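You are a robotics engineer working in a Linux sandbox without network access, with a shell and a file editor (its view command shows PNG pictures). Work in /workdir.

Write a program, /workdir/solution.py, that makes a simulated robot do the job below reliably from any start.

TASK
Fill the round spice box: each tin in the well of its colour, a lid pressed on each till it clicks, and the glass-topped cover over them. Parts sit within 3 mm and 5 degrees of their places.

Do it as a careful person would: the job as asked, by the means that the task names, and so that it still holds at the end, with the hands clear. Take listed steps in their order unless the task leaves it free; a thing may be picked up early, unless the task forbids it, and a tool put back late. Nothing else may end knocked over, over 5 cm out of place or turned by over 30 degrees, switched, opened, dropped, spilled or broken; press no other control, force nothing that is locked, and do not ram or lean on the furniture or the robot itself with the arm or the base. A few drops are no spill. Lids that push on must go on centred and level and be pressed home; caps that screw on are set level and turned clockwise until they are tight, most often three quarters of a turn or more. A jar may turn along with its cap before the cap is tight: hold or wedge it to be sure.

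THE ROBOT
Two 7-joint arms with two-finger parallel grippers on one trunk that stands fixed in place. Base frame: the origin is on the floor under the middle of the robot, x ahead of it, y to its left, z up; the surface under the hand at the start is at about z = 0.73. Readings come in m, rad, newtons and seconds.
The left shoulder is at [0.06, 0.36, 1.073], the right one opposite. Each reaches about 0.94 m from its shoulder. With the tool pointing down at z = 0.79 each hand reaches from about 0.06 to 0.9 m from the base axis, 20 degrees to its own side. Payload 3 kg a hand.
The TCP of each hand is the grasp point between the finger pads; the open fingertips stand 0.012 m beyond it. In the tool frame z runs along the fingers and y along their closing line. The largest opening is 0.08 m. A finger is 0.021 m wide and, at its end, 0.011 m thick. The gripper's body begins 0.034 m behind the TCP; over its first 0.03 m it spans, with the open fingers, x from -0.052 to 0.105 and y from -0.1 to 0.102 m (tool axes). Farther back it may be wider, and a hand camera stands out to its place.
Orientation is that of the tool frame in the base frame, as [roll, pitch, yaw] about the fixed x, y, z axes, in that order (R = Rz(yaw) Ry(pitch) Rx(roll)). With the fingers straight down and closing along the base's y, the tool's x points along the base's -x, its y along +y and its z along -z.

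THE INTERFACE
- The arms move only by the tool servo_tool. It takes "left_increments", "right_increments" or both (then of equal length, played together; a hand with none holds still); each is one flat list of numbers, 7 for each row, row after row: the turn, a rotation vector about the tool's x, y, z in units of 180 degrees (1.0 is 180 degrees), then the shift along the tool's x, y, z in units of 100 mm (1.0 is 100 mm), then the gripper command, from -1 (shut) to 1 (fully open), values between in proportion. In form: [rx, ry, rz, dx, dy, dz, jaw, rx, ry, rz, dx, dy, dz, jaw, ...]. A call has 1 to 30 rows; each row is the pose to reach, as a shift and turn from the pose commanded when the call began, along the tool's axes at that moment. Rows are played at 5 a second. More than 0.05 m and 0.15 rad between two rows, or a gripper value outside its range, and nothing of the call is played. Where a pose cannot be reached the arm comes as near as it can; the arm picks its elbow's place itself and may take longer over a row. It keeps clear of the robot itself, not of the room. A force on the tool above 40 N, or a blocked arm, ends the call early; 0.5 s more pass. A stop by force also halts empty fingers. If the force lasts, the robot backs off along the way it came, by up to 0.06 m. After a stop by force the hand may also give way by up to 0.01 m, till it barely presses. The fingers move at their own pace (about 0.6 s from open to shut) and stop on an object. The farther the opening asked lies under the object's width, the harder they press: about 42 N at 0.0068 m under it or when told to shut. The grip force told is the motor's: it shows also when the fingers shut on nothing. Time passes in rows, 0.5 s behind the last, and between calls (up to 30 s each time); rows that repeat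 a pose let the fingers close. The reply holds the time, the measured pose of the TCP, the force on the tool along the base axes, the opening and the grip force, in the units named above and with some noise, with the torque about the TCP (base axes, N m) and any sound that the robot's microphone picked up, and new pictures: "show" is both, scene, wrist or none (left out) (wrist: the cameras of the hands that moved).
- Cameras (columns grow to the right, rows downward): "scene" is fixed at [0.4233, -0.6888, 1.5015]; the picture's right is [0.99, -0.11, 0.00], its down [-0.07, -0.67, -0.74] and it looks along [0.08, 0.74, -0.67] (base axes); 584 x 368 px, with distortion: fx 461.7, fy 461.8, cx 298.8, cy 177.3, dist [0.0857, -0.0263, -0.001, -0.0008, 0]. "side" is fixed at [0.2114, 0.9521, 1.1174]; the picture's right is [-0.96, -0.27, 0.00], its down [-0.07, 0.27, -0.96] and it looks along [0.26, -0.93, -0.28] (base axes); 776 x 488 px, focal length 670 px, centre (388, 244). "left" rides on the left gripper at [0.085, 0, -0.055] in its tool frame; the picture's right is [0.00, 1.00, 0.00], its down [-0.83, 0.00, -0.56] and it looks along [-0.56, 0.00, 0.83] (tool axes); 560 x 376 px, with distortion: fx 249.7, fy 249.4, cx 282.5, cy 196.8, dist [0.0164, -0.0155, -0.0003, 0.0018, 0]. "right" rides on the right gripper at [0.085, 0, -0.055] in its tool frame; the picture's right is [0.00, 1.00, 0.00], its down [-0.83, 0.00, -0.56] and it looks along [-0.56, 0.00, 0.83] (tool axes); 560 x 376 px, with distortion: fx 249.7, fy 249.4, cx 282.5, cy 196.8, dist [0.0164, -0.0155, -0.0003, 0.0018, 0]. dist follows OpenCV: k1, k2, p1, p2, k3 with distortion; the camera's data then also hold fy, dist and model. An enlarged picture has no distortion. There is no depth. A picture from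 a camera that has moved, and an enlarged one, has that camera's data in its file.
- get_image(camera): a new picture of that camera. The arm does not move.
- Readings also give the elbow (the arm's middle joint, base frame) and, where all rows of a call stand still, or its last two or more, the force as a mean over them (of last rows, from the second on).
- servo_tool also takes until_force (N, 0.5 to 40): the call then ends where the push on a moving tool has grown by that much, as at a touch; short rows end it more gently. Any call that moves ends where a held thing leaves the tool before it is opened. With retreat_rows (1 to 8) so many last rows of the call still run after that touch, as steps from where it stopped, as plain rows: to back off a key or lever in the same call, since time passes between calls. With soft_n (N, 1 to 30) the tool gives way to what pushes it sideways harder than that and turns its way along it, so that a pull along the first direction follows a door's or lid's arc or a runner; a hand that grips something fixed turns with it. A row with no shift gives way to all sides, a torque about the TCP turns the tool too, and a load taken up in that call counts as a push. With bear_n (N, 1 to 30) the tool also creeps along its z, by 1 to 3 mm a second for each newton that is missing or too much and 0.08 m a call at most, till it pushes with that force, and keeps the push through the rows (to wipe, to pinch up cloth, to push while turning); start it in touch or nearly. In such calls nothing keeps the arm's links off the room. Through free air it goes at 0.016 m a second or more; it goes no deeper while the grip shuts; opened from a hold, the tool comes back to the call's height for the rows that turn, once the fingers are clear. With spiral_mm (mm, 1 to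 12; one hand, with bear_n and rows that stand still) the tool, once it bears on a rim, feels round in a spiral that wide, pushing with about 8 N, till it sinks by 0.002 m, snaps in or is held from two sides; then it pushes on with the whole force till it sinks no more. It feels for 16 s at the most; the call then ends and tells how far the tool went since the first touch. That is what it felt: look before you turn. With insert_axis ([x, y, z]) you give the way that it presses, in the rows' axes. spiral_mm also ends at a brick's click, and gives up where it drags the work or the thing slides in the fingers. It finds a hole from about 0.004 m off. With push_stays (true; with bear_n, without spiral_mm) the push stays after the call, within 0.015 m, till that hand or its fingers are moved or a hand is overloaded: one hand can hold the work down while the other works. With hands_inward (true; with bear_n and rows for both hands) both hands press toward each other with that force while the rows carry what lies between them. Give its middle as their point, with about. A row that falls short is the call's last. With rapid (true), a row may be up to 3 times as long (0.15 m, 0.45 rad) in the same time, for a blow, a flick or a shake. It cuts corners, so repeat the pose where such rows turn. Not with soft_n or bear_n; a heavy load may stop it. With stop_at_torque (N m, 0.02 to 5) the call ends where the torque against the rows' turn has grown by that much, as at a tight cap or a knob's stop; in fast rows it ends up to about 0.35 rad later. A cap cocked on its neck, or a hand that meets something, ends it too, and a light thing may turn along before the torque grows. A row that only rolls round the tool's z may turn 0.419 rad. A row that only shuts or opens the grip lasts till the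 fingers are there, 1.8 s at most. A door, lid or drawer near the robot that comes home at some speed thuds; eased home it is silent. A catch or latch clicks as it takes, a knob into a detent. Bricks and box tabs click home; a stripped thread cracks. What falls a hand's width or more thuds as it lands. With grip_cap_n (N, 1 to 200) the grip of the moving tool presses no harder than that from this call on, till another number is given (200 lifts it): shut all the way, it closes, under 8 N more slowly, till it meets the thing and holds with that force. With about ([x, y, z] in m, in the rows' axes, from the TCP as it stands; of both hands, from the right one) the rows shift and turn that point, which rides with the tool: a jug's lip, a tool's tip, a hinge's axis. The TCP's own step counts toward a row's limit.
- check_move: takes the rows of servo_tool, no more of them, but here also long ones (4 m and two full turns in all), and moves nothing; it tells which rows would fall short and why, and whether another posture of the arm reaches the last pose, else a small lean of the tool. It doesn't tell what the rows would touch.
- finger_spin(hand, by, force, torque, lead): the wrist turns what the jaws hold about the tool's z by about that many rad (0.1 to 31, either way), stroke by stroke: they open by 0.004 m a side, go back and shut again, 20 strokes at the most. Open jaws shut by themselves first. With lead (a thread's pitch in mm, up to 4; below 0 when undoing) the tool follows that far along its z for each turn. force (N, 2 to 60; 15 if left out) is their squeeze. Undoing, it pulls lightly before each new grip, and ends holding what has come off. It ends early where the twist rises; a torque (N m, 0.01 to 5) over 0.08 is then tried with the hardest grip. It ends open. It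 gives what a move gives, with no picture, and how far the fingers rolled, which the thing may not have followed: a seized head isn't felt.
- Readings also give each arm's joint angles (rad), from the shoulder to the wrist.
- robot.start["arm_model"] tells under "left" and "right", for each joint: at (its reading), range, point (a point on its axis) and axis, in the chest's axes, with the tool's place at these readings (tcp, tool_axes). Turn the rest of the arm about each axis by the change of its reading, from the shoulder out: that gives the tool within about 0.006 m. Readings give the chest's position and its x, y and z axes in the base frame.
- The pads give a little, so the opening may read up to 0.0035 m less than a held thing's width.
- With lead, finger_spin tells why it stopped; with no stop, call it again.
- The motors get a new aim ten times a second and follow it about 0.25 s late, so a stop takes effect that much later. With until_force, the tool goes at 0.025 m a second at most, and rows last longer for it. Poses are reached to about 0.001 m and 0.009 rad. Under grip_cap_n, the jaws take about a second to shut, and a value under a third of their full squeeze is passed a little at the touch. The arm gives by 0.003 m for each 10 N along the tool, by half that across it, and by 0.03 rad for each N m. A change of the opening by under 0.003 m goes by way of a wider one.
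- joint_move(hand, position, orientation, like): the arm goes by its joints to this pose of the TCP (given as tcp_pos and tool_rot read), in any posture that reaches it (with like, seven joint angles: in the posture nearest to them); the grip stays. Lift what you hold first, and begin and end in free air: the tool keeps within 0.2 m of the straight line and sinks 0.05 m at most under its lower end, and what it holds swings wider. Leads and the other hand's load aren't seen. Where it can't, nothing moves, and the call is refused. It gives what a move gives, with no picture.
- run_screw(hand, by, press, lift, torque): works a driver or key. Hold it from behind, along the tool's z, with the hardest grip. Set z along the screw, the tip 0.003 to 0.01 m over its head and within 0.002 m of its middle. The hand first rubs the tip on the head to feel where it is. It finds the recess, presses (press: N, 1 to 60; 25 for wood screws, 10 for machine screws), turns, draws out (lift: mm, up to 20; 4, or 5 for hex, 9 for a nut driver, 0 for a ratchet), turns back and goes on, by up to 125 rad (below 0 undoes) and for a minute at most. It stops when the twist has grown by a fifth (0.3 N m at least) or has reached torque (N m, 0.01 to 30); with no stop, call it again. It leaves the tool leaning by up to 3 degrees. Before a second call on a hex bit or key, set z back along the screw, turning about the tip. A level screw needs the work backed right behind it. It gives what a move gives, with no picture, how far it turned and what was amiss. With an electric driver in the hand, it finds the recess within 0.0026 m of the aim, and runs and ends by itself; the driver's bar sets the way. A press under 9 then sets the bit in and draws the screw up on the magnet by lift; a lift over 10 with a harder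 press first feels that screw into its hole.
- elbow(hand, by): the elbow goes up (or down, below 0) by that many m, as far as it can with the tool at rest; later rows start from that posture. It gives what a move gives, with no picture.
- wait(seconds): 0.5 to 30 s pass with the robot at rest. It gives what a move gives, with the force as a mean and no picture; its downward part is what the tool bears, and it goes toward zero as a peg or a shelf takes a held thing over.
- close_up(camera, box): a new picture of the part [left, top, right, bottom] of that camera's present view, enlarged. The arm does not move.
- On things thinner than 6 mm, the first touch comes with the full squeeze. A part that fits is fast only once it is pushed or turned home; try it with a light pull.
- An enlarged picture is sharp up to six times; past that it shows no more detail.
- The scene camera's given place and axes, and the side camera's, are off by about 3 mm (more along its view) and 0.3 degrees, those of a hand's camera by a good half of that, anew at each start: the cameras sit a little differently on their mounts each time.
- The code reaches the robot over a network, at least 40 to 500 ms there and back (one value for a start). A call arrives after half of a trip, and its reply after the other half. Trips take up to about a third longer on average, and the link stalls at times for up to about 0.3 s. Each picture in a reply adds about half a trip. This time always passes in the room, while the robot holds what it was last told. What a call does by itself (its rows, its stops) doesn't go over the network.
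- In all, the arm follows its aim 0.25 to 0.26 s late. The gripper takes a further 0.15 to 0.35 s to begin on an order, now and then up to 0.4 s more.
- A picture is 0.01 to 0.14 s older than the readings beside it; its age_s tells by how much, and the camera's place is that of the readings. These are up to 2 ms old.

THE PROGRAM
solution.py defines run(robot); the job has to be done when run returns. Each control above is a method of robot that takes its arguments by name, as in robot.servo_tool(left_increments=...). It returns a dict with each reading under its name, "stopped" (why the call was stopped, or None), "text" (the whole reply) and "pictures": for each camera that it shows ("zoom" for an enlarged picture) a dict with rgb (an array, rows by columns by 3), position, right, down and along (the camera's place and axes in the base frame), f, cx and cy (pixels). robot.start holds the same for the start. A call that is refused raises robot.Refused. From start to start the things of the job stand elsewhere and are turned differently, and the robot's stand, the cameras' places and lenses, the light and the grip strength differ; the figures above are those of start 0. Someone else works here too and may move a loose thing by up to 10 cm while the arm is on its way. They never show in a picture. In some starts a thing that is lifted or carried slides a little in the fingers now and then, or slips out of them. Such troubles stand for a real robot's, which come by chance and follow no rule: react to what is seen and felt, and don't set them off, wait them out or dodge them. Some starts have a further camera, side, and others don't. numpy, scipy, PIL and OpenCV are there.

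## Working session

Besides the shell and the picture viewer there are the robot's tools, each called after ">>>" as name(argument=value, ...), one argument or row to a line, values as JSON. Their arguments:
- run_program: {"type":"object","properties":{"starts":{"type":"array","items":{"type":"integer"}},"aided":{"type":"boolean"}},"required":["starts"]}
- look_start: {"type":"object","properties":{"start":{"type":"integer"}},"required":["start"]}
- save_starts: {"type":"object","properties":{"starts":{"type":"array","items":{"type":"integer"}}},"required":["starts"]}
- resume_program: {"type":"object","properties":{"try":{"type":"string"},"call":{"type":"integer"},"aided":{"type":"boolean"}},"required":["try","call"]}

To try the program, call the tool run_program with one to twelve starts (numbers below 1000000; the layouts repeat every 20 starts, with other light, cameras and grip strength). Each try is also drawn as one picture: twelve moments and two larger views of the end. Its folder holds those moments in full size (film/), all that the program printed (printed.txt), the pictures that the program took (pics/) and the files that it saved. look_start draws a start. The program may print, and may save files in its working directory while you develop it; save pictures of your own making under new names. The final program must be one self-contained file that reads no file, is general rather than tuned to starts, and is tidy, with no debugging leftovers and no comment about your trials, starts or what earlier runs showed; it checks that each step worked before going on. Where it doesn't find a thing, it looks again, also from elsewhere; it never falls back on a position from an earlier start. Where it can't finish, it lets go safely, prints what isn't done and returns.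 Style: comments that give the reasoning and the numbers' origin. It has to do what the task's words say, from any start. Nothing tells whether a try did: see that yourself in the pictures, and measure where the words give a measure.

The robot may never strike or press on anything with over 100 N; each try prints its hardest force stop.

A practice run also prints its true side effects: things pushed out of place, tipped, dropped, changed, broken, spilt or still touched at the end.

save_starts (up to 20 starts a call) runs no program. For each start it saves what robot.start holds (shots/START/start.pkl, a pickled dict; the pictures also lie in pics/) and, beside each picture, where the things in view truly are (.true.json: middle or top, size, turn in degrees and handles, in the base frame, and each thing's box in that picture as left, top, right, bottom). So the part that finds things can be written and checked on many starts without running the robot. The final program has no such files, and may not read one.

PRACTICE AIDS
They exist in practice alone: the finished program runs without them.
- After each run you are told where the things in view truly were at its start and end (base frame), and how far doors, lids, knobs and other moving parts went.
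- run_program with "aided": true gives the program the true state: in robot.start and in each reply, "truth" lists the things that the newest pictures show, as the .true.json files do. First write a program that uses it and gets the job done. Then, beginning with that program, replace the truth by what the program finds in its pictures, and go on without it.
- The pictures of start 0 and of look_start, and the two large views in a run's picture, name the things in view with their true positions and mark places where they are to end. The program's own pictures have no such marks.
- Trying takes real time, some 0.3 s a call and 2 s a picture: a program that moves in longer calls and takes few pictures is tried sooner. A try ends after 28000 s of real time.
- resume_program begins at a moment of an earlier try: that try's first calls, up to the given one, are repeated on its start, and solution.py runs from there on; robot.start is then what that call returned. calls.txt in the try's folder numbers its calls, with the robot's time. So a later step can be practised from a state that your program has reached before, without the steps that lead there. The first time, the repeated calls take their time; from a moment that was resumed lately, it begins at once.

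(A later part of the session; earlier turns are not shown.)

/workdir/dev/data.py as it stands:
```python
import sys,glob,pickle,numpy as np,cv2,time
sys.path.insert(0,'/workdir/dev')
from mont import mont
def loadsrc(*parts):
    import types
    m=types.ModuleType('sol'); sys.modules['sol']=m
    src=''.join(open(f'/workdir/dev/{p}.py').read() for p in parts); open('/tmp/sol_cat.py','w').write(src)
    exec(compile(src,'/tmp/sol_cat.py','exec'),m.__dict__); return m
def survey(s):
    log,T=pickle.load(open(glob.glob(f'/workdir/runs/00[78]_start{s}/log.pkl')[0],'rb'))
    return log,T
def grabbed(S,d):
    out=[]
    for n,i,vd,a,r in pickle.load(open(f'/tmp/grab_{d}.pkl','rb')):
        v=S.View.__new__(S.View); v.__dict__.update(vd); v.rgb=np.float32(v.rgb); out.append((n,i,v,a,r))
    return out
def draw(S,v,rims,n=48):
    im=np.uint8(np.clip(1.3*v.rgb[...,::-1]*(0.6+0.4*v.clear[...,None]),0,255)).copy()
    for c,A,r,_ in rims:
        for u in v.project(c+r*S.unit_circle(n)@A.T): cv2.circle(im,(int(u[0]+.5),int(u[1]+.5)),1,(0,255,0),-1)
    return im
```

```bash
cd /workdir/dev; cat p1_vision.py
```

```text
# ------------------------------------------------------------------ pictures

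class View:
    """A hand-camera picture with its geometry.

    mount is the correction to the camera's given pose: a shift and a rotation
    vector in the camera's own axes.
    """

    def __init__(self, picture, mount, opening):
        self.rgb = picture["rgb"].astype(np.float32)
        self.focal = np.array([picture["f"], picture.get("fy", picture["f"])])
        self.centre = np.array([picture["cx"], picture["cy"]]) - 0.5
        self.dist = picture.get("dist", np.zeros(5))
        self.given_at = np.array(picture["position"])
        self.given_axes = Rotation.from_matrix(np.column_stack(
            [picture["right"], picture["down"], picture["along"]])).as_matrix()
        self.set_mount(mount)
        self.clear = np.zeros(self.rgb.shape[:2], np.uint8)
        self.clear[3:-3, 3:-3] = 1
        self.tool_axes = self.given_axes @ CAMERA_AXES.T
        self.tool_at = self.given_at - self.tool_axes @ CAMERA_AT
        # The fingers are masked out, with 1.5 mm to spare for the mount's error.
        for low, high in finger_boxes(opening):
            box = corners(np.minimum(low, high) - 0.0015, np.maximum(low, high) + 0.0015)
            self.hide(self.tool_at + box @ self.tool_axes.T)

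    def set_mount(self, mount):
        self.at = self.given_at + self.given_axes @ mount[:3]
        self.axes = self.given_axes @ Rotation.from_rotvec(mount[3:]).as_matrix()

    def within(self, origin, axes):
        """The same view, in a frame with this origin and these axes."""
        other = copy.copy(self)
        other.at, other.axes = (self.at - origin) @ axes, axes.T @ self.axes
        return other

    def without(self, bodies):
        """The same view with these convex bodies masked."""
        other = copy.copy(self)
        other.clear = self.clear.copy()
        for body in bodies:
            other.hide(body)
        return other

    def project(self, points):
        q = (points - self.at) @ self.axes
        depth = np.maximum(q[..., 2], 1e-3)
        x, y = q[..., 0] / depth, q[..., 1] / depth
        k1, k2, p1, p2, k3 = self.dist
        r2 = np.minimum(x * x + y * y, 3.0)     # the lens model only holds in view
        gain = 1 + r2 * (k1 + r2 * (k2 + r2 * k3))
        bent = np.stack([x * gain + 2 * p1 * x * y + p2 * (r2 + 2 * x * x),
                         y * gain + p1 * (r2 + 2 * y * y) + 2 * p2 * x * y], axis=-1)
        return bent * self.focal + self.centre

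    def hide(self, points):
        """Mask what lies behind the convex body with these corners."""
        points = points[(points - self.at) @ self.axes[:, 2] > 0.005]
        if len(points) > 2:
            pixels = np.clip(self.project(points), -2e4, 2e4).astype(np.int32)
            cv2.fillConvexPoly(self.clear, cv2.convexHull(pixels), 0)

    @staticmethod
    def lookup(image, pixels, mode=cv2.INTER_LINEAR):
        grid = pixels.astype(np.float32).reshape(-1, pixels.shape[-2], 2)
        values = cv2.remap(image, grid, None, mode)
        return values.reshape(pixels.shape[:-1] + image.shape[2:])

    def colours(self, points):
        return self.lookup(self.rgb, self.project(points))

    def sees(self, points):
        return self.lookup(self.clear, self.project(points), cv2.INTER_NEAREST) > 0


class Plan:
    """A grid on the table, onto which pictures are laid flat at a chosen height.

    A level rim of known size is a circle of known size there, in every view.
    """

    def __init__(self, low, high, cell):
        self.cell = cell
        self.xy = np.stack(np.meshgrid(np.arange(low[0], high[0], cell),
                                       np.arange(low[1], high[1], cell), indexing="ij"), axis=-1)

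    def flatten(self, view, z):
        """The picture's log colours on the grid, and where they are valid."""
        pixels = view.project(np.dstack([self.xy, np.full(self.xy.shape[:2], z)]))
        valid = cv2.erode(view.lookup(view.clear, pixels, cv2.INTER_NEAREST), np.ones((5, 5)))
        # Logarithms make an edge in shadow count as much as one in the light.
        return np.log(view.lookup(view.rgb, pixels) + 12), valid.astype(np.float32)

    def round_sum(self, radius, layers, order):
        """For every cell, the mean over the circle round it of a field's radial part.

        order 0 is a plain value, 1 a vector and 2 a direction in doubled angles.
        """
        n = int(radius / self.cell) + 2
        i, j = np.mgrid[-n:n + 1, -n:n + 1]
        ring = np.maximum(0, 1 - abs(np.hypot(i, j) - radius / self.cell))
        angle = order * np.arctan2(j, i)
        return sum(cv2.filter2D(layer, -1, np.float32(ring * wave / ring.sum()),
                                borderType=cv2.BORDER_CONSTANT)
                   for layer, wave in zip(layers, (np.cos(angle), np.sin(angle))))

    def rim_score(self, view, z, rims):
        """How well the rims fit round each cell (1 at best), and the share in view."""
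        image, valid = self.flatten(view, z)
        image = cv2.GaussianBlur(image, (0, 0), 0.7)
        di, dj = np.gradient(image, axis=(0, 1))
        score = share = 0
        for radius, kind in rims:
            # Each field is scaled to length one where it is well above the grain
            # (2 to 3 % a cell), so that one bright glint can't pass for a rim.
            if kind == "edge":
                a, b = (di * di - dj * dj).sum(2), 2 * (di * dj).sum(2)
                length, order = (di * di + dj * dj).sum(2) + 0.05 ** 2, 2
            elif kind == "line":
                dii, dij = np.gradient(di[..., 2])
                djj = np.gradient(dj[..., 2], axis=1)
                a, b = (djj - dii) * (dii + djj < 0), -2 * dij * (dii + djj < 0)
                length, order = np.sqrt(a * a + b * b + 0.02 ** 2), 2
            else:
                a, b = di @ STEPS[kind], dj @ STEPS[kind]
                length, order = np.sqrt(a * a + b * b + 0.03 ** 2), 1
            score += self.round_sum(radius, [a * valid / length, b * valid / length], order)
            share += self.round_sum(radius, [valid], 0)
        return score / len(rims), share / len(rims)

    def joint_score(self, views, z, rims):
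        """The mean score over the views; only a rim at this height fits in all of them."""
        score = share = 0
        for view in views:
            s, n = self.rim_score(view, z, rims)
            score, share = score + s, share + n
        return score / np.maximum(share, min(1.5, 0.8 * len(views)))

    def peaks(self, score, least):
        top = (score == ndimage.maximum_filter(score, int(0.03 / self.cell))) & (score > least)
        order = np.argsort(-score[top])
        return list(zip(score[top][order], self.xy[top][order]))

    def value(self, score, points):
        index = np.moveaxis((points[..., :2] - self.xy[0, 0]) / self.cell, -1, 0)
        return ndimage.map_coordinates(score, index, order=1)


# How each part's top shows. Steel is the only bright thing in the blue channel:
# going outward, blue makes a thin "line", or it "rise"s or "fall"s. At "wood" the
# picture turns redder, and an "edge" is a step in any colour.
STEPS = {"rise": np.float32([0, 0, 1]), "fall": np.float32([0, 0, -1]), "wood": np.float32([2, -2, 0])}
RIMS = {"tin": [(RIM_R, "line")],
        "lid": [(WINDOW_R, "rise"), (LID_TOP_R, "fall")],
        "well": [(RING_R, "edge")],
        "cover": [(GLASS_R, "wood")]}
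# For exact work only a sharp rim will do; a rounded one shifts with the line of sight.
SHARP_RIM = {"tin": (RIM_R, "line"), "lid": (WINDOW_R, "edge"),
             "well": (RING_R, "edge"), "cover": (GLASS_R, "wood")}


# ------------------------------------------------------------ exact measuring

def robust_fit(residuals, guess, spread, noise):
    """Least squares that shrugs off outliers; spread is how well each guess is known."""
    def cost(x):
        r = residuals(guess + x * spread) / noise
        return np.concatenate([np.sign(r) * np.sqrt(np.log1p(r * r)), x])
    return guess + least_squares(cost, np.zeros(len(guess)), max_nfev=40).x * spread


def rim_response(view, points, outward, kind, offsets, blur):
    """The strength of a rim of this kind at these offsets outward from the points."""
    image = np.log(view.colours(points[:, None] + outward[:, None] * offsets[:, None]) + 12)
    step = offsets[1] - offsets[0]
    sigma, order = blur / step, 2 if kind == "line" else 1
    slope = ndimage.gaussian_filter1d(image - image[:, :1], sigma, axis=1, order=order,
                                      mode="nearest") * sigma ** order
    if kind == "edge":
        return np.linalg.norm(slope, axis=2)
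    return -slope[..., 2] if kind == "line" else slope @ STEPS[kind]


def fit_rims(view, model, guess, spread, bands=(0.0014, 0.0008, 0.0006), noise=0.00015):
    """Fit circles to the picture's edges. model(x) gives (centre, axes, radius, kind) for each.

    Returns x, the share of the rims in view that fits, and the rims' share in view.
    """
    circle, offsets = unit_circle(72), np.arange(-30, 31) * 1e-4
    x, spread = np.array(guess, float), np.array(spread, float)

    def rim_points(x):
        return np.vstack([centre + radius * circle @ axes.T for centre, axes, radius, _ in model(x)])

    for band in bands:
        planes, found, seen = [], [], []
        for centre, axes, radius, kind in model(x):
            outward = circle @ axes.T
            points = centre + radius * outward
            response = rim_response(view, points, outward, kind, offsets, 0.0004)
            best = np.argmax(response * (abs(offsets) <= band), axis=1).clip(1, len(offsets) - 2)
            before, peak, after = (response[np.arange(len(best)), best + k] for k in (-1, 0, 1))
            # A parabola through the peak places the edge between two samples.
            between = 0.5 * (before - after) / np.minimum(before - 2 * peak + after, -1e-9)
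            edge = points + outward * (offsets[best] + between.clip(-1, 1) * 1e-4)[:, None]
            # The true rim touches the plane through the camera and the edge's tangent.
            normal = np.cross(edge - view.at, np.cross(axes[:, 2], outward))
            planes.append(normal / np.linalg.norm(normal, axis=1, keepdims=True))
            seen.append(view.sees(points))
            found.append(seen[-1] & (peak > 0.012) & (peak >= before) & (peak >= after))
        planes, found, seen = np.vstack(planes), np.concatenate(found), np.concatenate(seen)
        if found.sum() < 12:
            return x, 0.0, seen.mean()

        def misses(x):
            return ((rim_points(x) - view.at) * planes).sum(1)[found]
        x = robust_fit(misses, x, spread, noise)
    return x, (abs(misses(x)) < 1.7 * noise).sum() / seen.sum(), seen.mean()


def level_rims(kind, centre):
    return [(centre, np.eye(3), *SHARP_RIM[kind])]


def measure(view, kind, near, reach):
    """The middle of a level top of this kind within reach of near, or None."""
    border = reach + RIMS[kind][-1][0] + 0.005
    plan = Plan(near[:2] - border, near[:2] + border, 0.001)
    score = plan.joint_score([view], near[2], RIMS[kind])
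    score[np.linalg.norm(plan.xy - near[:2], axis=2) > reach] = 0
    for _, xy in plan.peaks(score, 0.3)[:1]:
        xy, fits, seen = fit_rims(view, lambda x: level_rims(kind, at_height(x, near[2])),
                                  xy, [0.002, 0.002])
        if fits > 0.5 and seen > 0.4:
            return at_height(xy, near[2])
    return None


def measure_held(view, kind, top, lean):
    """How a part sits in the fingers: its top and its levelling lean, or None.

    The view is in the tool frame. A part that has slid can only have gone along
    the pads and turned about the closing line, so these are searched.
    """
    def rims(x):
        return [(x[:3], attitude(0, x[3]).T, *SHARP_RIM[kind])]

    def fit(guess):
        return fit_rims(view, rims, guess, [0.001, 0.001, 0.001, 0.02])[:2]

    x, fits = fit([*top, lean])
    if fits < 0.75:
        border, guesses = RIMS[kind][-1][0] + 0.004, []
        plan = Plan((-border - 0.012, -border), (border + 0.012, border), border / 25)
        for tip, sink in itertools.product(np.arange(-0.4, 0.41, 0.08), np.arange(-0.006, 0.017, 0.002)):
            axes = attitude(0, lean + tip).T
            score = plan.joint_score([view.within(top, axes)], -sink, RIMS[kind])
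            score[(abs(plan.xy) > (0.012, 1.5 * plan.cell)).any(2)] = 0
            cell = np.unravel_index(score.argmax(), score.shape)
            guesses.append((score[cell], *(top + axes @ [*plan.xy[cell], -sink]), lean + tip))
        x, fits = max([(x, fits)] + [fit(guess[1:]) for guess in sorted(guesses)[-4:]], key=lambda f: f[1])
    note("load", (x[:3] - top) * 1000, np.degrees(x[3] - lean), fits)
    return (x[:3], x[3]) if fits > 0.6 else None


def well_places(pose):
    """The middles of the seven wells from above, for the block's pose (x, y, yaw)."""
    ring = WELL_PITCH * unit_circle(6) @ about_z(pose[2]).T
    return np.vstack([np.zeros(2), ring[:, :2]]) + pose[:2]


def block_rims(kind, pose, z):
    return [rim for place in well_places(pose) for rim in level_rims(kind, at_height(place, z))]


def best_pattern(plan, score, yaws):
    """The score and pose (x, y, yaw) of the best fit of the pattern of wells."""
    best = (-np.inf, None)
    for yaw in yaws:
        total = sum(cv2.warpAffine(score, np.float32([[1, 0, -dj], [0, 1, -di]]), score.shape[::-1])
                    for di, dj in well_places(np.array([0, 0, yaw])) / plan.cell) / 7
        cell = np.unravel_index(total.argmax(), total.shape)
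        if total[cell] > best[0]:
            best = (total[cell], np.append(plan.xy[cell], yaw))
    return best


def measure_block(view, kind, pose, z):
    """The block's pose near this one, by its painted rings or by the lids on it, or None."""
    plan = Plan(pose[:2] - 0.12, pose[:2] + 0.12, 0.001)
    score, _ = plan.rim_score(view, z, RIMS[kind])
    _, pose = best_pattern(plan, score, pose[2] + np.radians(np.arange(-10, 10.1, 1)))
    # The tins have 0.7 mm of play, so the lids keep less closely to the pattern.
    pose, fits, seen = fit_rims(view, lambda x: block_rims(kind, x, z), pose, [0.002, 0.002, 0.02],
                                *([(0.0018, 0.0014), 0.0006] if kind == "lid" else []))
    note("block fits", fits, seen)
    return pose if fits > 0.4 and seen > 0.08 else None


def ring_sightings(view, pose, z):
    """Where a view that isn't calibrated yet shows the painted rings: rays in its axes."""
    # A camera that sits up to 8 mm nearer or farther sees the block at another height.
    plan = Plan(pose[:2] - 0.115, pose[:2] + 0.115, 0.001)
    yaws = pose[2] + np.radians(np.arange(-2, 2.1, 0.5))
    _, pose, z = max(((*best_pattern(plan, plan.joint_score([view], h, RIMS["well"]), yaws), h)
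                      for h in z + np.arange(-0.009, 0.01, 0.003)), key=lambda fit: fit[0])
    (*pose, z), _, _ = fit_rims(view, lambda x: block_rims("well", x, x[3]),
                                [*pose, z], [0.002, 0.002, 0.02, 0.003])
    sightings = []
    for k, place in enumerate(well_places(np.array(pose))):
        xy, fits, seen = fit_rims(view, lambda x: level_rims("well", at_height(x, z)),
                                  place, [0.001, 0.001], bands=(0.0008, 0.0006))
        if fits > 0.4 and seen > 0.7:
            ray = (at_height(xy, z) - view.at) @ view.axes
            sightings.append((view, k, ray / np.linalg.norm(ray)))
    return sightings


def solve_mount(sightings, pose, table_z):
    """The mount correction and table height with which all sightings of the rings agree.

    Returns these, the block's pose, and the typical miss that is left.
    """
    def misses(x):
        wells = np.column_stack([well_places(x[6:9]), np.full(7, x[9] + BLOCK_H)])
        out = []
        for view, k, ray in sightings:
            view.set_mount(x[:6])
            out.append(np.cross((wells[k] - view.at) @ view.axes, ray))
        return np.concatenate(out)
    # A hand camera is off by about 2 mm and 0.2 degrees, says the robot's data.
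    spread = np.array([0.002, 0.002, 0.004] + [0.0035] * 3 + [0.01, 0.01, 0.1, 0.002])
    x = np.concatenate([np.zeros(6), pose, [table_z]])
    for noise in (0.001, 0.0001):
        x = robust_fit(misses, x, spread, noise)
    return x[:6], x[9], x[6:9], np.median(abs(misses(x)))


def find_card(plan, views, z, nearest):
    """The score and pose (x, y, yaw) of the card's foot, which lies beyond x = nearest.

    The foot is a step from wood to white that runs for the card's width and no farther.
    """
    rise = share = 0
    for view in views:
        image, valid = plan.flatten(view, z)
        slope = np.gradient(cv2.GaussianBlur(image[..., 2], (0, 0), 1.3), axis=0)
        rise, share = rise + valid * slope / np.hypot(slope, 0.04), share + valid
    rise = np.float32(rise / np.maximum(share, 1))
    n = int((CARD_WIDTH / 2 + 0.04) / plan.cell)
    i, j = np.mgrid[-(n // 4):n // 4 + 1, -n:n + 1] * plan.cell
    best = (-np.inf, None)
    for yaw in np.radians(np.arange(-10, 10.1, 0.5)):
        across, along = i * np.cos(yaw) + j * np.sin(yaw), j * np.cos(yaw) - i * np.sin(yaw)
        line = np.maximum(0, 1 - abs(across) / plan.cell)
        kernel = np.where(abs(along) < CARD_WIDTH / 2, line, -line)
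        total = cv2.filter2D(rise, -1, np.float32(kernel / kernel.clip(0).sum()),
                             borderType=cv2.BORDER_CONSTANT)
        total[plan.xy[..., 0] < nearest] = -1
        cell = np.unravel_index(total.argmax(), total.shape)
        if total[cell] > best[0]:
            best = (total[cell], np.append(plan.xy[cell], yaw))
    return best


# ------------------------------------------------------------------- colours

def shade(rgb):
    """Two colour ratios and the brightness, which counts less as shadows change it."""
    red, green, blue = np.log(np.asarray(rgb, float) + 5)
    return np.array([red - green, blue - green, 0.6 * green])


def ring_shade(views, middle):
    points = middle + (RING_R - 0.0015) * unit_circle(48)
    samples = np.vstack([view.colours(points)[view.sees(points)] for view in views])
    return shade(np.median(samples, axis=0)) if len(samples) >= 12 else None


def wall_shade(views, foot):
    """The shade of a tin's wall below its label; views count by the pixels it fills."""
    shades, weights = [], []
    for view in views:
        ray = view.at - foot
        angle = np.arctan2(ray[1], ray[0]) + np.linspace(-0.8, 0.8, 9)
        arc = foot + TIN_R * np.column_stack([np.cos(angle), np.sin(angle), 0 * angle])
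        points = arc + np.linspace(0.005, 0.017, 5)[:, None, None] * UP
        seen = view.sees(points)
        rows = np.linalg.norm(np.subtract(*view.project(points[[0, -1], 4])))
        if seen.mean() > 0.3 and rows > 2.5:
            shades.append(shade(np.median(view.colours(points)[seen], axis=0)))
            weights.append((rows * seen.mean()) ** 2)
    return np.average(shades, axis=0, weights=weights) if shades else None


def name_colours(shades, names, surface):
    """Give each shade another of these names. surface is 0 for rings and 1 for walls."""
    cost = np.array([[0 if seen is None else np.linalg.norm(seen - shade(COLOURS[name][surface]))
                      for name in names] for seen in shades]).reshape(len(shades), len(names))
    return [names[k] for k in linear_sum_assignment(cost)[1]]
```

```bash
cd /workdir/dev; cat p3_job.py
```

```text
# ------------------------------------------------------------------- the map

@dataclass(eq=False)
class Part:
    """A part that isn't home yet."""
    kind: str
    top: np.ndarray             # the middle of its top; of the cover's glass
    shade: np.ndarray = None
    colour: str = None

    def foot(self):
        return self.top - HEIGHT[self.kind] * UP


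@dataclass(eq=False)
class Well:
    colour: str
    tin: bool = False
    lid: bool = False


class Table:
    """What stands where."""

    def __init__(self):
        self.z = TABLE_Z
        self.block = None       # x, y, yaw
        self.card = None        # x, y, yaw of the middle of its foot
        self.wells = []
        self.parts = []
        self.covered = False

    def place(self, well, height):
        return at_height(well_places(self.block)[self.wells.index(well)], self.z + height)

    def on_card(self, points):
        return np.asarray(points) @ about_z(self.card[2]).T + at_height(self.card, self.z)

    def card_body(self):
        """The card with the stand behind it."""
        depth = CARD_H * np.tan(CARD_LEAN)
        return self.on_card([(x, side * CARD_WIDTH / 2, z) for side in (-1, 1)
                             for x, z in ((0, 0), (depth, CARD_H), (depth, 0))])

    def cylinders(self, but=None):
        """Everything round, as (foot, radius, height)."""
        things = [(at_height(self.block, self.z), BLOCK_R, BLOCK_H)]
        for well in self.wells:
            if well.tin and well is not but:
                radius, height = (LID_R, LID_SEATED_H) if well.lid else (TIN_R, TIN_SEATED_H)
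                things.append((self.place(well, BLOCK_H), radius, height - BLOCK_H))
        covers = [at_height(self.block, self.z + STEP_H)] if self.covered else []
        for part in self.parts:
            if part is not but and part.kind == "cover":
                covers.append(part.foot())
            elif part is not but:
                things.append((part.foot(), RADIUS[part.kind], HEIGHT[part.kind]))
        for foot in covers:
            things += [(foot, COVER_R, COVER_H), (foot + COVER_H * UP, KNOB_R, KNOB_H - COVER_H)]
        return things

    def bodies(self, z, but=None):
        """What may hide a rim at this level from a camera above."""
        return [self.card_body()] + [
            cylinder(at_height(foot, max(foot[2], z)), radius + 0.001, foot[2] + height - max(foot[2], z))
            for foot, radius, height in self.cylinders(but) if foot[2] + height > z + 0.002]

    def obstacles(self, but=None):
        """Points on all that the hands must not touch."""
        def sheet(low, high, spacing):
            axes = [np.linspace(a, b, int((b - a) / spacing) + 2) for a, b in zip(low, high)]
            return np.stack(np.meshgrid(*axes), axis=-1).reshape(-1, 3)

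        half = CARD_WIDTH / 2
        face = sheet((0, -half, 0), (0, half, CARD_H), 0.01)
        face[:, 0] = face[:, 2] * np.tan(CARD_LEAN)
        wall = sheet((WALL_BEHIND_CARD, -0.6, 0), (WALL_BEHIND_CARD, 0.6, 0.6), 0.04)
        points = [self.on_card(face), self.on_card(wall)]
        for foot, radius, height in self.cylinders(but):
            points.append(cylinder(foot, radius, height))
            points += [cylinder(foot + height * UP, r, 0) for r in np.arange(radius - 0.02, 0.02, -0.02)]
        return np.unique(np.vstack(points), axis=0)

    def name_tins(self, held):
        """Each loose tin gets one of the colours that are neither home nor in a hand."""
        tins = [part for part in self.parts if part.kind == "tin"]
        names = [well.colour for well in self.wells if not well.tin and well.colour not in held]
        for tin, name in zip(tins, name_colours([tin.shade for tin in tins], names, 1)):
            tin.colour = name

    def read_shade(self, tin, views):
        foot = tin.foot()
        nearer = [[cylinder(f, r + 0.002, h + 0.001) for f, r, h in self.cylinders(tin)
                   if apart(f, view.at) - r < apart(foot, view.at)] for view in views]
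        return wall_shade([view.without(b) for view, b in zip(views, nearer)], foot)


# ------------------------------------------------------------------- the job

LOOK_Z = 1.03           # survey height of the TCP: 3 cm above the card's top
HOVER = 0.045           # from here above a grip the camera has the whole part in view
PLAY = 0.012            # the jaws open this much wider than a part to go round it
RELEASE = 0.007         # and this much to let go of it between its neighbours
GRIP = {"tin": 0.039, "lid": 0.015, "cover": 0.070}     # the TCP above a part's foot
CARRY = {"tin": 0.070, "lid": 0.094, "cover": 0.072}    # a part's foot over its place


class Job:
    def __init__(self, robot):
        self.arms = [Arm(robot, "left"), Arm(robot, "right")]
        self.table = Table()

    # .............................................................. travelling

    def route(self, arm, start, goal, points=None):
        """Stops that lead from start to goal clear of everything, or None.

        The straight way is tried first, then ways that go higher or back from the card.
        """
        points = self.table.obstacles() if points is None else points
        opening = max(arm.jaw, arm.width)
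        enough = min(0.008, *(clearance(points, p, opening, arm.load) - 0.001 for p in (start, goal)))
        detours = sorted(itertools.product((0, 0.06, 0.12, 0.2), (0, 0.03, 0.07, 0.15, 0.25)), key=sum)
        for back, up in detours:
            if back or up:
                x, z = max(start[0], goal[0]) - back, min(start[2], goal[2]) + up
                stops = [np.array([min(p[0], x), p[1], max(p[2], z), *p[3:]]) for p in (start, goal)]
                stops = [p for p in stops if min(abs(p - start).max(), abs(p - goal).max()) > 0] + [goal]
            else:
                stops = [goal]
            poses = (p for a, b in zip([start] + stops, stops) for p in between(a, b, 0.012, 0.12))
            if all(clearance(points, p, opening, arm.load) >= enough for p in poses):
                return stops
        return None

    def travel(self, arm, goal):
        """Take this hand to the goal, with the other one out of its way."""
        other = self.arms[arm is self.arms[0]]
        if other.side * other.aim[1] < 0.4 and other.side * (other.aim[1] - goal[1]) < 0.45:
            self.go(other, self.rest_pose(other))
        self.go(arm, goal)

    def go(self, arm, goal):
        # Till the card is found, all moves stay above it.
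        stops = [goal] if self.table.card is None else self.route(arm, arm.aim, goal)
        if stops is None:
            raise Trouble(f"the {arm.name} hand has no clear way")
        arm.move(*stops)

    @staticmethod
    def rest_pose(arm):
        return np.array([0.36, 0.47 * arm.side, LOOK_Z, 0, arm.load.lean if arm.load else 0])

    # ............................................................... surveying

    def view_from(self, arm, x, y, yaw=0.0):
        # Leaning 0.3 rad back, the camera looks nearly straight down.
        pose = np.array([x, y, LOOK_Z, yaw, -0.3])
        while not arm.may_reach(pose) and pose[0] > 0.3:
            pose[0] -= 0.02
        self.travel(arm, pose)
        return arm, arm.look().without(arm.load_bodies())

    def prepare(self):
        """Find the block and the card, calibrate the cameras, and read the wells' colours."""
        table, shots = self.table, []
        for arm in self.arms:
            arm.move(raised(arm.aim, max(0, LOOK_Z - arm.aim[2])))
        plan = Plan((0.15, -0.55), (1.0, 0.55), 0.0015)
        for x, y in ((0.42, 0.25), (0.58, 0.2), (0.34, 0.32)):
            shots += [self.view_from(arm, x, y * arm.side) for arm in self.arms]
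            rings = plan.joint_score([view for _, view in shots], table.z + BLOCK_H, RIMS["well"])
            score, table.block = best_pattern(plan, rings, np.radians(np.arange(0, 60, 2)))
            if score > 0.5:
                break
        else:
            raise Trouble("the block wasn't found")
        shots += self.survey_views(0)
        score, card = find_card(plan, [view for _, view in shots], table.z, table.block[0] + BLOCK_R)
        if score < 0.5:
            raise Trouble("the card wasn't found")
        table.card = card
        rings = [self.calibrate(arm) for arm in self.arms[::-1]]
        shades = [ring_shade(sum(rings, []), at_height(place, table.z + BLOCK_H))
                  for place in well_places(table.block)]
        table.wells = [Well(name) for name in name_colours(shades, list(COLOURS), 0)]
        for arm, view in shots:
            view.set_mount(arm.mount)
        return [view for _, view in shots]

    def calibrate(self, arm):
        """Find how the camera sits on the hand, from three different views of the rings."""
        table, views, sightings = self.table, [], []
        middle = at_height(table.block, table.z + BLOCK_H)
        for yaw, lean, height in ((0, -0.45, 0.22), (-1.2, -0.1, 0.16), (1.2, -0.1, 0.16)):
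            axes = attitude(yaw, lean)
            along = axes @ CAMERA_AXES[:, 2]
            camera = middle + along * height / along[2]
            self.travel(arm, np.array([*(camera - axes @ CAMERA_AT), yaw, lean]))
            views.append(arm.look(middle + BLOCK_R * unit_circle(24)))
            sightings += ring_sightings(views[-1], table.block, middle[2])
        if len(sightings) < 12:
            raise Trouble("too few rings were seen to calibrate a camera")
        arm.mount, table.z, table.block, miss = solve_mount(sightings, table.block, TABLE_Z)
        arm.table_z = table.z
        note("mount", arm.name, arm.mount[:3] * 1000, table.z * 1000, miss * 1000)
        if miss > 0.0002:
            raise Trouble("the views of the rings don't agree")
        return views

    def survey_views(self, attempt):
        """Pictures of the whole table from two rows of places; other places at each attempt."""
        x, y = self.table.block[:2] + 0.04 * np.sin(attempt * np.array([2.0, 1.1]))
        yaw = 0.35 * np.sin(attempt * 1.6)
        shots = []
        for arm in self.arms:
            places = [(0.17, 0.28), (0.12, 0.07), (-0.07, 0.0)]
            if attempt:
                places.append((-0.05, 0.26))
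            shots += [self.view_from(arm, x + dx, y + dy * arm.side, yaw) for dx, dy in places]
        return shots

    def update_map(self, views):
        """Map the block and the loose parts. Returns what is missing."""
        table = self.table
        views = [view.without([table.card_body()]) for view in views]
        plan = Plan(table.card[:2] - (0.55, 0.48), table.card[:2] + (0.2, 0.48), 0.0015)

        def score(kind, height):
            return plan.joint_score(views, table.z + height, RIMS[kind])

        # The wells show by their rings when empty, else by the tins or lids in them.
        scores = [score("well", BLOCK_H), score("tin", TIN_SEATED_H), score("lid", LID_SEATED_H)]
        yaws = table.block[2] + np.radians(np.arange(-30, 30, 1))
        best, table.block = best_pattern(plan, np.max(scores, axis=0), yaws)
        note("block", best, table.block * 1000)
        for kind, sc in zip("wtl", scores):
            note(" ", kind, plan.value(sc, well_places(table.block)))
        held = [arm.load for arm in self.arms if arm.load]
        due = {"cover": not table.covered, "tin": sum(not well.tin for well in table.wells),
               "lid": sum(not well.lid for well in table.wells)}
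        table.parts, missing = [], []
        for kind, least in (("cover", 0.45), ("lid", 0.45), ("tin", 0.3)):
            count = due[kind] - sum(load.kind == kind for load in held)
            peaks = plan.peaks(score(kind, HEIGHT[kind]), least) if count else []
            note(kind, count, [round(float(v), 2) for v, _ in peaks[:count + 2]])
            for _, xy in peaks:
                free = all(apart(xy, foot) > radius + RADIUS[kind] - 0.006
                           for foot, radius, _ in table.cylinders())
                if count and free:
                    table.parts.append(Part(kind, at_height(xy, table.z + HEIGHT[kind])))
                    count -= 1
            missing += [kind] * count
        tins = [part for part in table.parts if part.kind == "tin"]
        for tin in tins:
            tin.shade = table.read_shade(tin, views)
        table.name_tins([load.colour for load in held])
        return missing + ["colour"] * (sum(tin.shade is None for tin in tins) > 1)

    def survey(self, views=()):
        """Map the table; look from other places as long as something is missing."""
        views = list(views)
        for _ in range(3):
            if not views or _:
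                self.surveys += 1
                views = [view for _, view in self.survey_views(self.surveys)]
            missing = self.update_map(views)
            if not missing:
                return
            print("Not seen:", ", ".join(missing))

    # ................................................................. picking

    def seat(self, kind, well):
        """Where the foot of a part of this kind is to end."""
        table = self.table
        return table.place(well, HOME[kind]) if well else at_height(table.block, table.z + HOME[kind])

    def setting_yaw(self, arm, load, well, wanted):
        """The yaw near the wanted one with which the open fingers fit best round the seat."""
        points, seat = self.table.obstacles(but=well), self.seat(load.kind, well)
        points = points[np.linalg.norm(points - seat, axis=1) < 0.35]
        options = []
        for yaw in np.radians(np.arange(-90, 91, 5)):
            pose = load.pose_over(seat, yaw)
            if arm.may_reach(pose):
                gap = clearance(points, pose, WIDTH[load.kind] + RELEASE)
                options.append((200 * max(0, 0.006 - gap) + 0.1 * abs(yaw - wanted) + 0.05 * abs(yaw), yaw))
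        if not options:
            raise Trouble(f"the {arm.name} hand can't reach the block")
        return min(options)[1]

    def choose_grip(self, part):
        """The hand and pose with which to take the part: clear of things, then plain and near."""
        points = self.table.obstacles(but=part)
        points = points[np.linalg.norm(points - part.top, axis=1) < 0.4]
        opening, options = WIDTH[part.kind] + PLAY, []
        for yaw, lean in itertools.product(np.radians(np.arange(-90, 91, 7.5)),
                                           (-0.2, -0.1, 0, 0.1, 0.2, 0.3)):
            pose = np.array([*(part.foot() + GRIP[part.kind] * UP), yaw, lean])
            arms = [arm for arm in self.arms if arm.may_reach(pose)]
            if arms:
                gap = min(clearance(points, p, opening) for p in (pose, raised(pose, HOVER)))
                cost = 150 * max(0, 0.008 - gap) + 0.15 * abs(yaw) + 1.5 * abs(lean)
                offside = self.table.block[1] - part.top[1]
                options += [(cost + 3 * max(0, offside * arm.side), gap, arm.side, pose) for arm in arms]
        for _, gap, side, pose in sorted(options, key=lambda option: option[0])[:25]:
            arm = self.arms[side < 0]
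            if gap > -0.002 and arm.can_reach([raised(pose, HOVER), pose]):
                note("grip", part.kind, part.colour, part.top[:2], arm.name, np.degrees(pose[3:]), gap * 1000)
                return arm, pose
        raise Trouble(f"no grip on a {part.kind} is clear and in reach")

    def pick(self, part):
        table, kind = self.table, part.kind
        arm, pose = self.choose_grip(part)
        table.z = arm.table_z
        part.top[2] = table.z + HEIGHT[kind]
        pose[2] = table.z + GRIP[kind]
        arm.jaw = WIDTH[kind] + PLAY
        self.travel(arm, raised(pose, HOVER * (1 + (kind == "cover"))))
        view = arm.look(cylinder(part.foot(), RADIUS[kind] + 0.012, HEIGHT[kind]))
        top = measure(view.without(table.bodies(part.top[2], but=part)), kind, part.top, 0.01)
        if top is None:
            raise Trouble(f"a {kind} is no longer where it was seen")
        note("seen", (top - part.top)[:2] * 1000)
        part.top = top
        if kind == "tin":
            seen = table.read_shade(part, [view])
            part.shade = part.shade if seen is None else seen
            table.name_tins([])
            note("shade", part.colour, part.shade - shade(COLOURS[part.colour][1]))
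        pose[:2] = top[:2]
        arm.move(raised(pose, HOVER - 0.01))
        if arm.lower(pose[2], 4, 0.5 * (top - arm.at)[:2])["stopped"]:
            raise Trouble(f"the fingers touched something beside a {kind}")
        offset = (part.top - arm.at) @ arm.axes
        arm.set_jaws(0)
        note("gripped", offset * 1000, arm.width * 1000)
        if abs(arm.width - WIDTH[kind] + 0.0015) > 0.003:
            raise Trouble(f"the fingers didn't close on a {kind}")
        arm.load = Load(kind, offset * [1, 0, 1], -np.arcsin(arm.axes[2, 0]), part.colour, pose)
        table.parts.remove(part)
        arm.move(raised(arm.aim, CARRY[kind]))
        return arm

    # ................................................................. placing

    def measure_load(self, arm, view):
        """Measure how the part sits in the fingers, in which it may have slid or tipped."""
        load = arm.load
        seen = measure_held(view.within(arm.at, arm.axes), load.kind, load.top, load.lean)
        if seen:
            load.top, load.lean = seen

    def measure_seat(self, arm, view, well):
        """Measure where the load's foot is to end: on the tin for a lid, else by the rings."""
        table, kind = self.table, arm.load.kind
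        view = view.without(arm.load_bodies())
        if kind == "lid":
            rim = table.place(well, TIN_SEATED_H)
            seen = measure(view.without(table.bodies(rim[2], but=well)), "tin", rim, 0.008)
            if seen is None:
                raise Trouble(f"the {well.colour} tin is no longer where it was")
            note("tin at", (seen - rim)[:2] * 1000)
            return at_height(seen, table.z + HOME[kind])
        by, z = ("well", table.z + BLOCK_H) if kind == "tin" else ("lid", table.z + LID_SEATED_H)
        pose = measure_block(view.without(table.bodies(z)), by, table.block, z)
        if pose is None or apart(pose, table.block) > 0.02:
            raise Trouble("the block is no longer where it was")
        note("block", (pose - table.block) * 1000)
        table.block = pose
        return self.seat(kind, well)

    def put(self, arm, well):
        """Set the load into its place and press it home; well is None for the cover."""
        table, load, kind = self.table, arm.load, arm.load.kind
        table.z = arm.table_z
        yaw = self.setting_yaw(arm, load, well, arm.aim[3])
        seat = self.seat(kind, well)
        for _ in range(3):
            self.travel(arm, load.pose_over(at_height(seat, table.z + CARRY[kind]), yaw))
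            around = cylinder(table.place(well, MOUTH[kind]), 0.036, 0) if kind == "lid" else \
                cylinder(at_height(table.block, table.z + BLOCK_H), BLOCK_R, 0)
            view = arm.look(np.vstack([around, self.around_load(arm)]))
            self.measure_load(arm, view)
            seat = self.measure_seat(arm, view, well)
            if self.press_home(arm, seat, yaw):
                break
        else:
            raise Trouble(f"a {kind} doesn't go home")
        arm.load = None
        arm.set_jaws(WIDTH[kind] + RELEASE)
        if kind == "cover":
            table.covered = True
        else:
            setattr(well, kind, True)
        arm.move(raised(arm.aim, 0.05))

    def press_home(self, arm, seat, yaw):
        """Lower the load onto its seat. True if it went all the way, and a lid clicked."""
        load, kind = arm.load, arm.load.kind
        mouth = self.table.z + MOUTH[kind]
        arm.move(load.pose_over(at_height(seat, arm.load_foot()[2]), yaw))
        # Friction keeps the arm a little off its aim, by the same amount as long as it goes
        # on downward. So the aim is corrected on the way, by the miss of the stage before.
        miss = np.zeros(2)
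        for height in (arm.load_foot()[2] - 0.012, mouth + 0.005):
            touched = arm.lower(load.pose_over(at_height(seat, height), yaw)[2], 5, 0.7 * miss)["stopped"]
            miss = (seat - arm.load_foot())[:2] * (not touched)
            note("  miss", miss * 1000, touched or "")
            if touched:
                break
        clicked = False
        for force in (12, 12, 20):
            reply, miss = arm.lower(load.pose_over(seat, yaw)[2] - 0.008, force, 0.6 * miss), np.zeros(2)
            clicked |= "snap" in reply["text"]
            note("  press", bool(reply["stopped"]), clicked, (arm.load_foot() - seat) * 1000, arm.force)
            if abs(arm.load_foot()[2] - seat[2]) > 0.0015:
                self.measure_load(arm, arm.look(self.around_load(arm)))
            if abs(arm.load_foot()[2] - seat[2]) < 0.0015 and (clicked or kind != "lid"):
                return True
        arm.move(raised(arm.aim, self.table.z + CARRY[kind] - arm.load_foot()[2]))
        return False

    @staticmethod
    def around_load(arm):
        kind = arm.load.kind
        return cylinder(arm.load_foot(), RADIUS[kind] + 0.008, HEIGHT[kind])

    def put_back(self, arm):
        """Stand the load where it was taken, so that the hand is free to look round."""
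        load = arm.load
        foot = at_height(load.origin, self.table.z)
        self.travel(arm, load.pose_over(foot + CARRY[load.kind] * UP, load.origin[3]))
        arm.lower(load.pose_over(foot, load.origin[3])[2] - 0.004, 4)
        self.measure_load(arm, arm.look(self.around_load(arm)))
        if arm.load_foot()[2] < foot[2] + 0.003:
            arm.load = None
            arm.set_jaws(WIDTH[load.kind] + PLAY)
        arm.move(raised(arm.aim, CARRY[load.kind]))

    # ................................................................ the order

    def next_part(self):
        """Tins in the card's order, then lids from left to right, then the cover."""
        table = self.table
        kind = ("tin" if not all(well.tin for well in table.wells) else
                "lid" if not all(well.lid for well in table.wells) else "cover")
        parts = [part for part in table.parts if part.kind == kind]
        if not parts:
            raise Trouble(f"no {kind} is in sight")
        return min(parts, key=lambda p: list(COLOURS).index(p.colour) if kind == "tin" else -p.top[1])

    def well_for(self, arm):
        table = self.table
        if arm.load.kind == "tin":
            return next(well for well in table.wells if well.colour == arm.load.colour)
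        if arm.load.kind == "lid":
            return min((well for well in table.wells if not well.lid),
                       key=lambda well: (well is not table.wells[0], -table.place(well, 0)[1]))
        return None

    def back_off(self):
        """After trouble: open empty hands and lift them out from between things."""
        for arm in self.arms:
            if arm.aim[2] < self.table.z + 0.12:
                if not arm.load and arm.width > 0.01:
                    arm.set_jaws(min(0.08, arm.width + RELEASE) if arm.jaw == 0 else arm.jaw)
                arm.move(raised(arm.aim, self.table.z + 0.12 - arm.aim[2]))
            if arm.load:
                self.put_back(arm)
            if not arm.load:
                arm.jaw = 0.08

    def work(self):
        self.surveys = 0
        self.survey(self.prepare())
        troubles, mapped = 0, True
        while not self.table.covered and troubles < 8:
            try:
                if not mapped:
                    self.back_off()
                    self.survey()
                    mapped = True
                arm = next((arm for arm in self.arms if arm.load), None) or self.pick(self.next_part())
                self.put(arm, self.well_for(arm))
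            except Trouble as trouble:
                note("TROUBLE", trouble)
                troubles, mapped = troubles + 1, False
        for arm in self.arms:
            self.go(arm, self.rest_pose(arm))


def run(robot):
    Job(robot).work()
```

```bash
cd /workdir/dev; cat p9_dev.py; cat base0.py; cat replay.py; cat stats.py; ls ../runs; nproc
```

```text
# ---- dev hooks
import pickle as _pk, time as _time
_T, _N, _LINES, _LOUD = [0.0], [0], [], [False]
def note(*a):
    def f(x):
        if isinstance(x, np.ndarray): return '[' + ' '.join(f'{v:.3f}' if abs(x).max() < 1 and a[0] == 'grip' else f'{v:.2f}' for v in x) + ']'
        return f'{x:.2f}' if isinstance(x, (float, np.floating)) else str(x)
    line = ' '.join([f'{_T[0]:.0f}', f'#{_N[0]}', *map(f, a)]); _LINES.append(line)
    if _LOUD[0]: print(line)
class _Rec:
    def __init__(s, robot):
        s.r, s.start, s.Refused, s.log = robot, robot.start, robot.Refused, []
        s.log.append(('start', {}, s.strip(robot.start)))
    def strip(s, r):
        r = dict(r)
        r['pictures'] = {k: dict(p, rgb=cv2.imencode('.png', p['rgb'])[1]) for k, p in (r.get('pictures') or {}).items()}
        return r
    def __getattr__(s, n):
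        def call(**kw):
            r = getattr(s.r, n)(**kw); _T[0] = r.get('time', _T[0]) or _T[0]
            s.log.append((n, kw, s.strip(r))); _N[0] += 1
            for l in r['text'].split('\n'):
                if l.startswith('heard') and 'snap' not in l: note('HEARD', l)
            return r
        return call
_run = run
def run(robot):
    if type(robot).__name__ == 'Replay': return _run(robot)
    rec = _Rec(robot); t0 = _time.time()
    try: _run(rec)
    finally:
        open('notes.txt', 'w').write('\n'.join(_LINES) + '\n')
        _pk.dump(rec.log, open('log.pkl', 'wb'))
        print(f'troubles {sum("TROUBLE" in l for l in _LINES)} calls {len(rec.log)} pictures {sum(len(l[2]["pictures"]) for l in rec.log)} real {_time.time()-t0:.0f}s cpu {_time.process_time():.0f}s')
import numpy as np, cv2, pickle
from scipy.spatial.transform import Rotation as Rot
DOWN = np.diag([-1., 1., -1.])
def ori(yaw=0., lean=0.):
    # lean > 0: the fingers point forward (away from the camera)
    return Rot.from_euler('z', yaw).as_matrix() @ Rot.from_euler('y', -lean).as_matrix() @ DOWN
class Arm:
    def __init__(s, robot, name):
        s.robot, s.name = robot, name
        s.read(robot.start); s.cp, s.cR = s.p.copy(), s.R.copy(); s.jaw = s.width
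    def read(s, r):
        n = s.name; s.r = r
        s.p = np.array(r[n+'_tcp_pos']); s.R = Rot.from_euler('xyz', r[n+'_tool_rot']).as_matrix()
        s.width = r[n+'_gripper_width']; s.force = np.array(r[n+'_contact_force'])
    def rows(s, p, R, step, jaw, hold=0):
        d = s.cR.T @ (p - s.cp); rv = Rot.from_matrix(s.cR.T @ R).as_rotvec()
        n = int(max(1, np.ceil(np.linalg.norm(d)/step), np.ceil(np.linalg.norm(rv)/0.14)))
        g = float(np.clip(jaw/0.04-1, -1, 1))
        return [[*(rv*t/np.pi), *(d*t*10), g] for t in list(np.arange(1, n+1)/n)+[1]*hold]
    def go(s, p=None, R=None, step=0.04, jaw=None, hold=0, **kw):
        p = s.cp if p is None else np.array(p, float); R = s.cR if R is None else R
        if jaw is not None: s.jaw = jaw
        rows = s.rows(p, R, step, s.jaw, hold)
        r = s.robot.servo_tool(**{s.name+'_increments': [float(x) for row in rows for x in row]}, **kw)
        s.read(r)
        if r['stopped']: print('  stopped:', r['stopped']); s.cp, s.cR = s.p.copy(), s.R.copy()
        else: s.cp, s.cR = p.copy(), R.copy()
        return r
    def check(s, p, R):
        d = s.cR.T @ (p - s.cp); rv = Rot.from_matrix(s.cR.T @ R).as_rotvec()
        return s.robot.check_move(**{s.name+'_increments': [*map(float,rv/np.pi), *map(float,d*10), 1.]})
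    def brief(s):
        n=s.name
        return ' | '.join(l.replace(n+'_','') for l in s.r['text'].split('\n') if 'joints allow' not in l and not l.startswith(('chest','stopped','left' if n=='right' else 'right', n+'_joint', n+'_elbow')))
def project(pic, P):
    q = (np.atleast_2d(P) - pic['position']) @ np.array([pic['right'], pic['down'], pic['along']]).T
    x, y = q[:,0]/q[:,2], q[:,1]/q[:,2]
    if 'dist' in pic:
        k1,k2,p1,p2,k3 = pic['dist']; r2 = x*x+y*y; k = 1+r2*(k1+r2*(k2+r2*k3))
        x, y = x*k+2*p1*x*y+p2*(r2+2*x*x), y*k+p1*(r2+2*y*y)+2*p2*x*y
    return np.c_[pic['f']*x+pic['cx'], pic.get('fy',pic['f'])*y+pic['cy']]
def zoom(robot, cam, pic, c, rad):
    pts = np.array(c)+rad*np.array([[np.cos(a),np.sin(a),0] for a in np.linspace(0,6.28,24)])
    uv = project(pic, pts); h,w = pic['rgb'].shape[:2]
    box = [int(max(0,uv[:,0].min())), int(max(0,uv[:,1].min())), int(min(w,uv[:,0].max())), int(min(h,uv[:,1].max()))]
    return robot.close_up(camera=cam, box=box)['pictures']['zoom']
def fine(A, p, R=None, **kw):
    p=np.array(p,float); R = A.cR if R is None else R
    A.go(p+[0,0,0.002], R, hold=2, **kw)
    e=(p-A.p)*[1,1,0]
    A.go(p+e, hold=2)
    print('   fine',(e*1000).round(1),((p-A.p)*1000).round(1))
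def tr(r,name):
    return [(t['centre'],t['tilt']) for t in r['truth'] if t['name'].startswith(name)]
from data import *
def loadlog(d):
    L=pickle.load(open(glob.glob(f'/workdir/runs/{d}*/log.pkl')[0],'rb'))
    return L
def full(r):
    r=dict(r); r['pictures']={k:dict(p,rgb=cv2.imdecode(p['rgb'],1)) for k,p in r['pictures'].items()}; return r
class End(Exception): pass
class Replay:
    replaying=True
    class Refused(Exception): pass
    def __init__(s,d,stop=10**9):
        s.L=loadlog(d); s.i=0; s.start=full(s.L[0][2]); s.stop=stop
    def __getattr__(s,n):
        def call(**kw):
            s.i+=1
            if s.i>=len(s.L) or s.i>s.stop: raise End('end')
            if s.L[s.i][0]!=n: raise End(f'diverged at {s.i}: {n} vs {s.L[s.i][0]}')
            return full(s.L[s.i][2])
        return call
import re,glob,sys,numpy as np
def nums(l): return [float(x) for x in re.findall(r'-?\d+\.\d+',l)]
rows={}
for f in sorted(sum([glob.glob(f'/workdir/runs/{p}*/notes.txt') for p in sys.argv[1:]],[])):
    kind=None; per={}
    for l in open(f):
        w=l.split(); t=' '.join(w[2:])
        if t.startswith('grip '): kind=w[3]; hand='left' if 'left' in t else 'right'; first=dict(load=1,press=1,tin=1)
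        if t.startswith('load') and first.pop('load',0): per.setdefault((kind,'load',hand),[]).append(nums(t)[:4])
        if t.startswith('tin at') and first.pop('tin',0): per.setdefault((kind,'tin at',hand),[]).append(nums(t))
        if t.startswith('press') and first.pop('press',0):
            n=nums(t); per.setdefault((kind,'caught' if n[2]>1.5 else 'home',hand),[]).append(n[:6])
    for k,v in per.items(): rows.setdefault(k,[]).extend(v)
    print(f[14:25],' '.join(f"{k[0]}/{k[1]}/{k[2][0]} {np.median(v,0).round(1)}" for k,v in per.items() if k[1]=='load' and k[0]!='cover'))
np.set_printoptions(suppress=True)
for k,v in sorted(rows.items()): print(k,len(v),np.median(v,0).round(2),'sd',(1.48*np.median(abs(v-np.median(v,0)),0)).round(2))
002_start0
003_start0
004_start0
005_start0
006_start0
007_start21
007_start22
007_start23
007_start24
007_start25
007_start26
007_start27
007_start28
007_start29
007_start30
007_start31
007_start32
008_start33
008_start34
008_start35
008_start36
008_start37
008_start38
008_start39
008_start40
009_start41
010_start41
010_start42
010_start48
011_start43
011_start44
011_start45
011_start52
011_start55
011_start59
2
```

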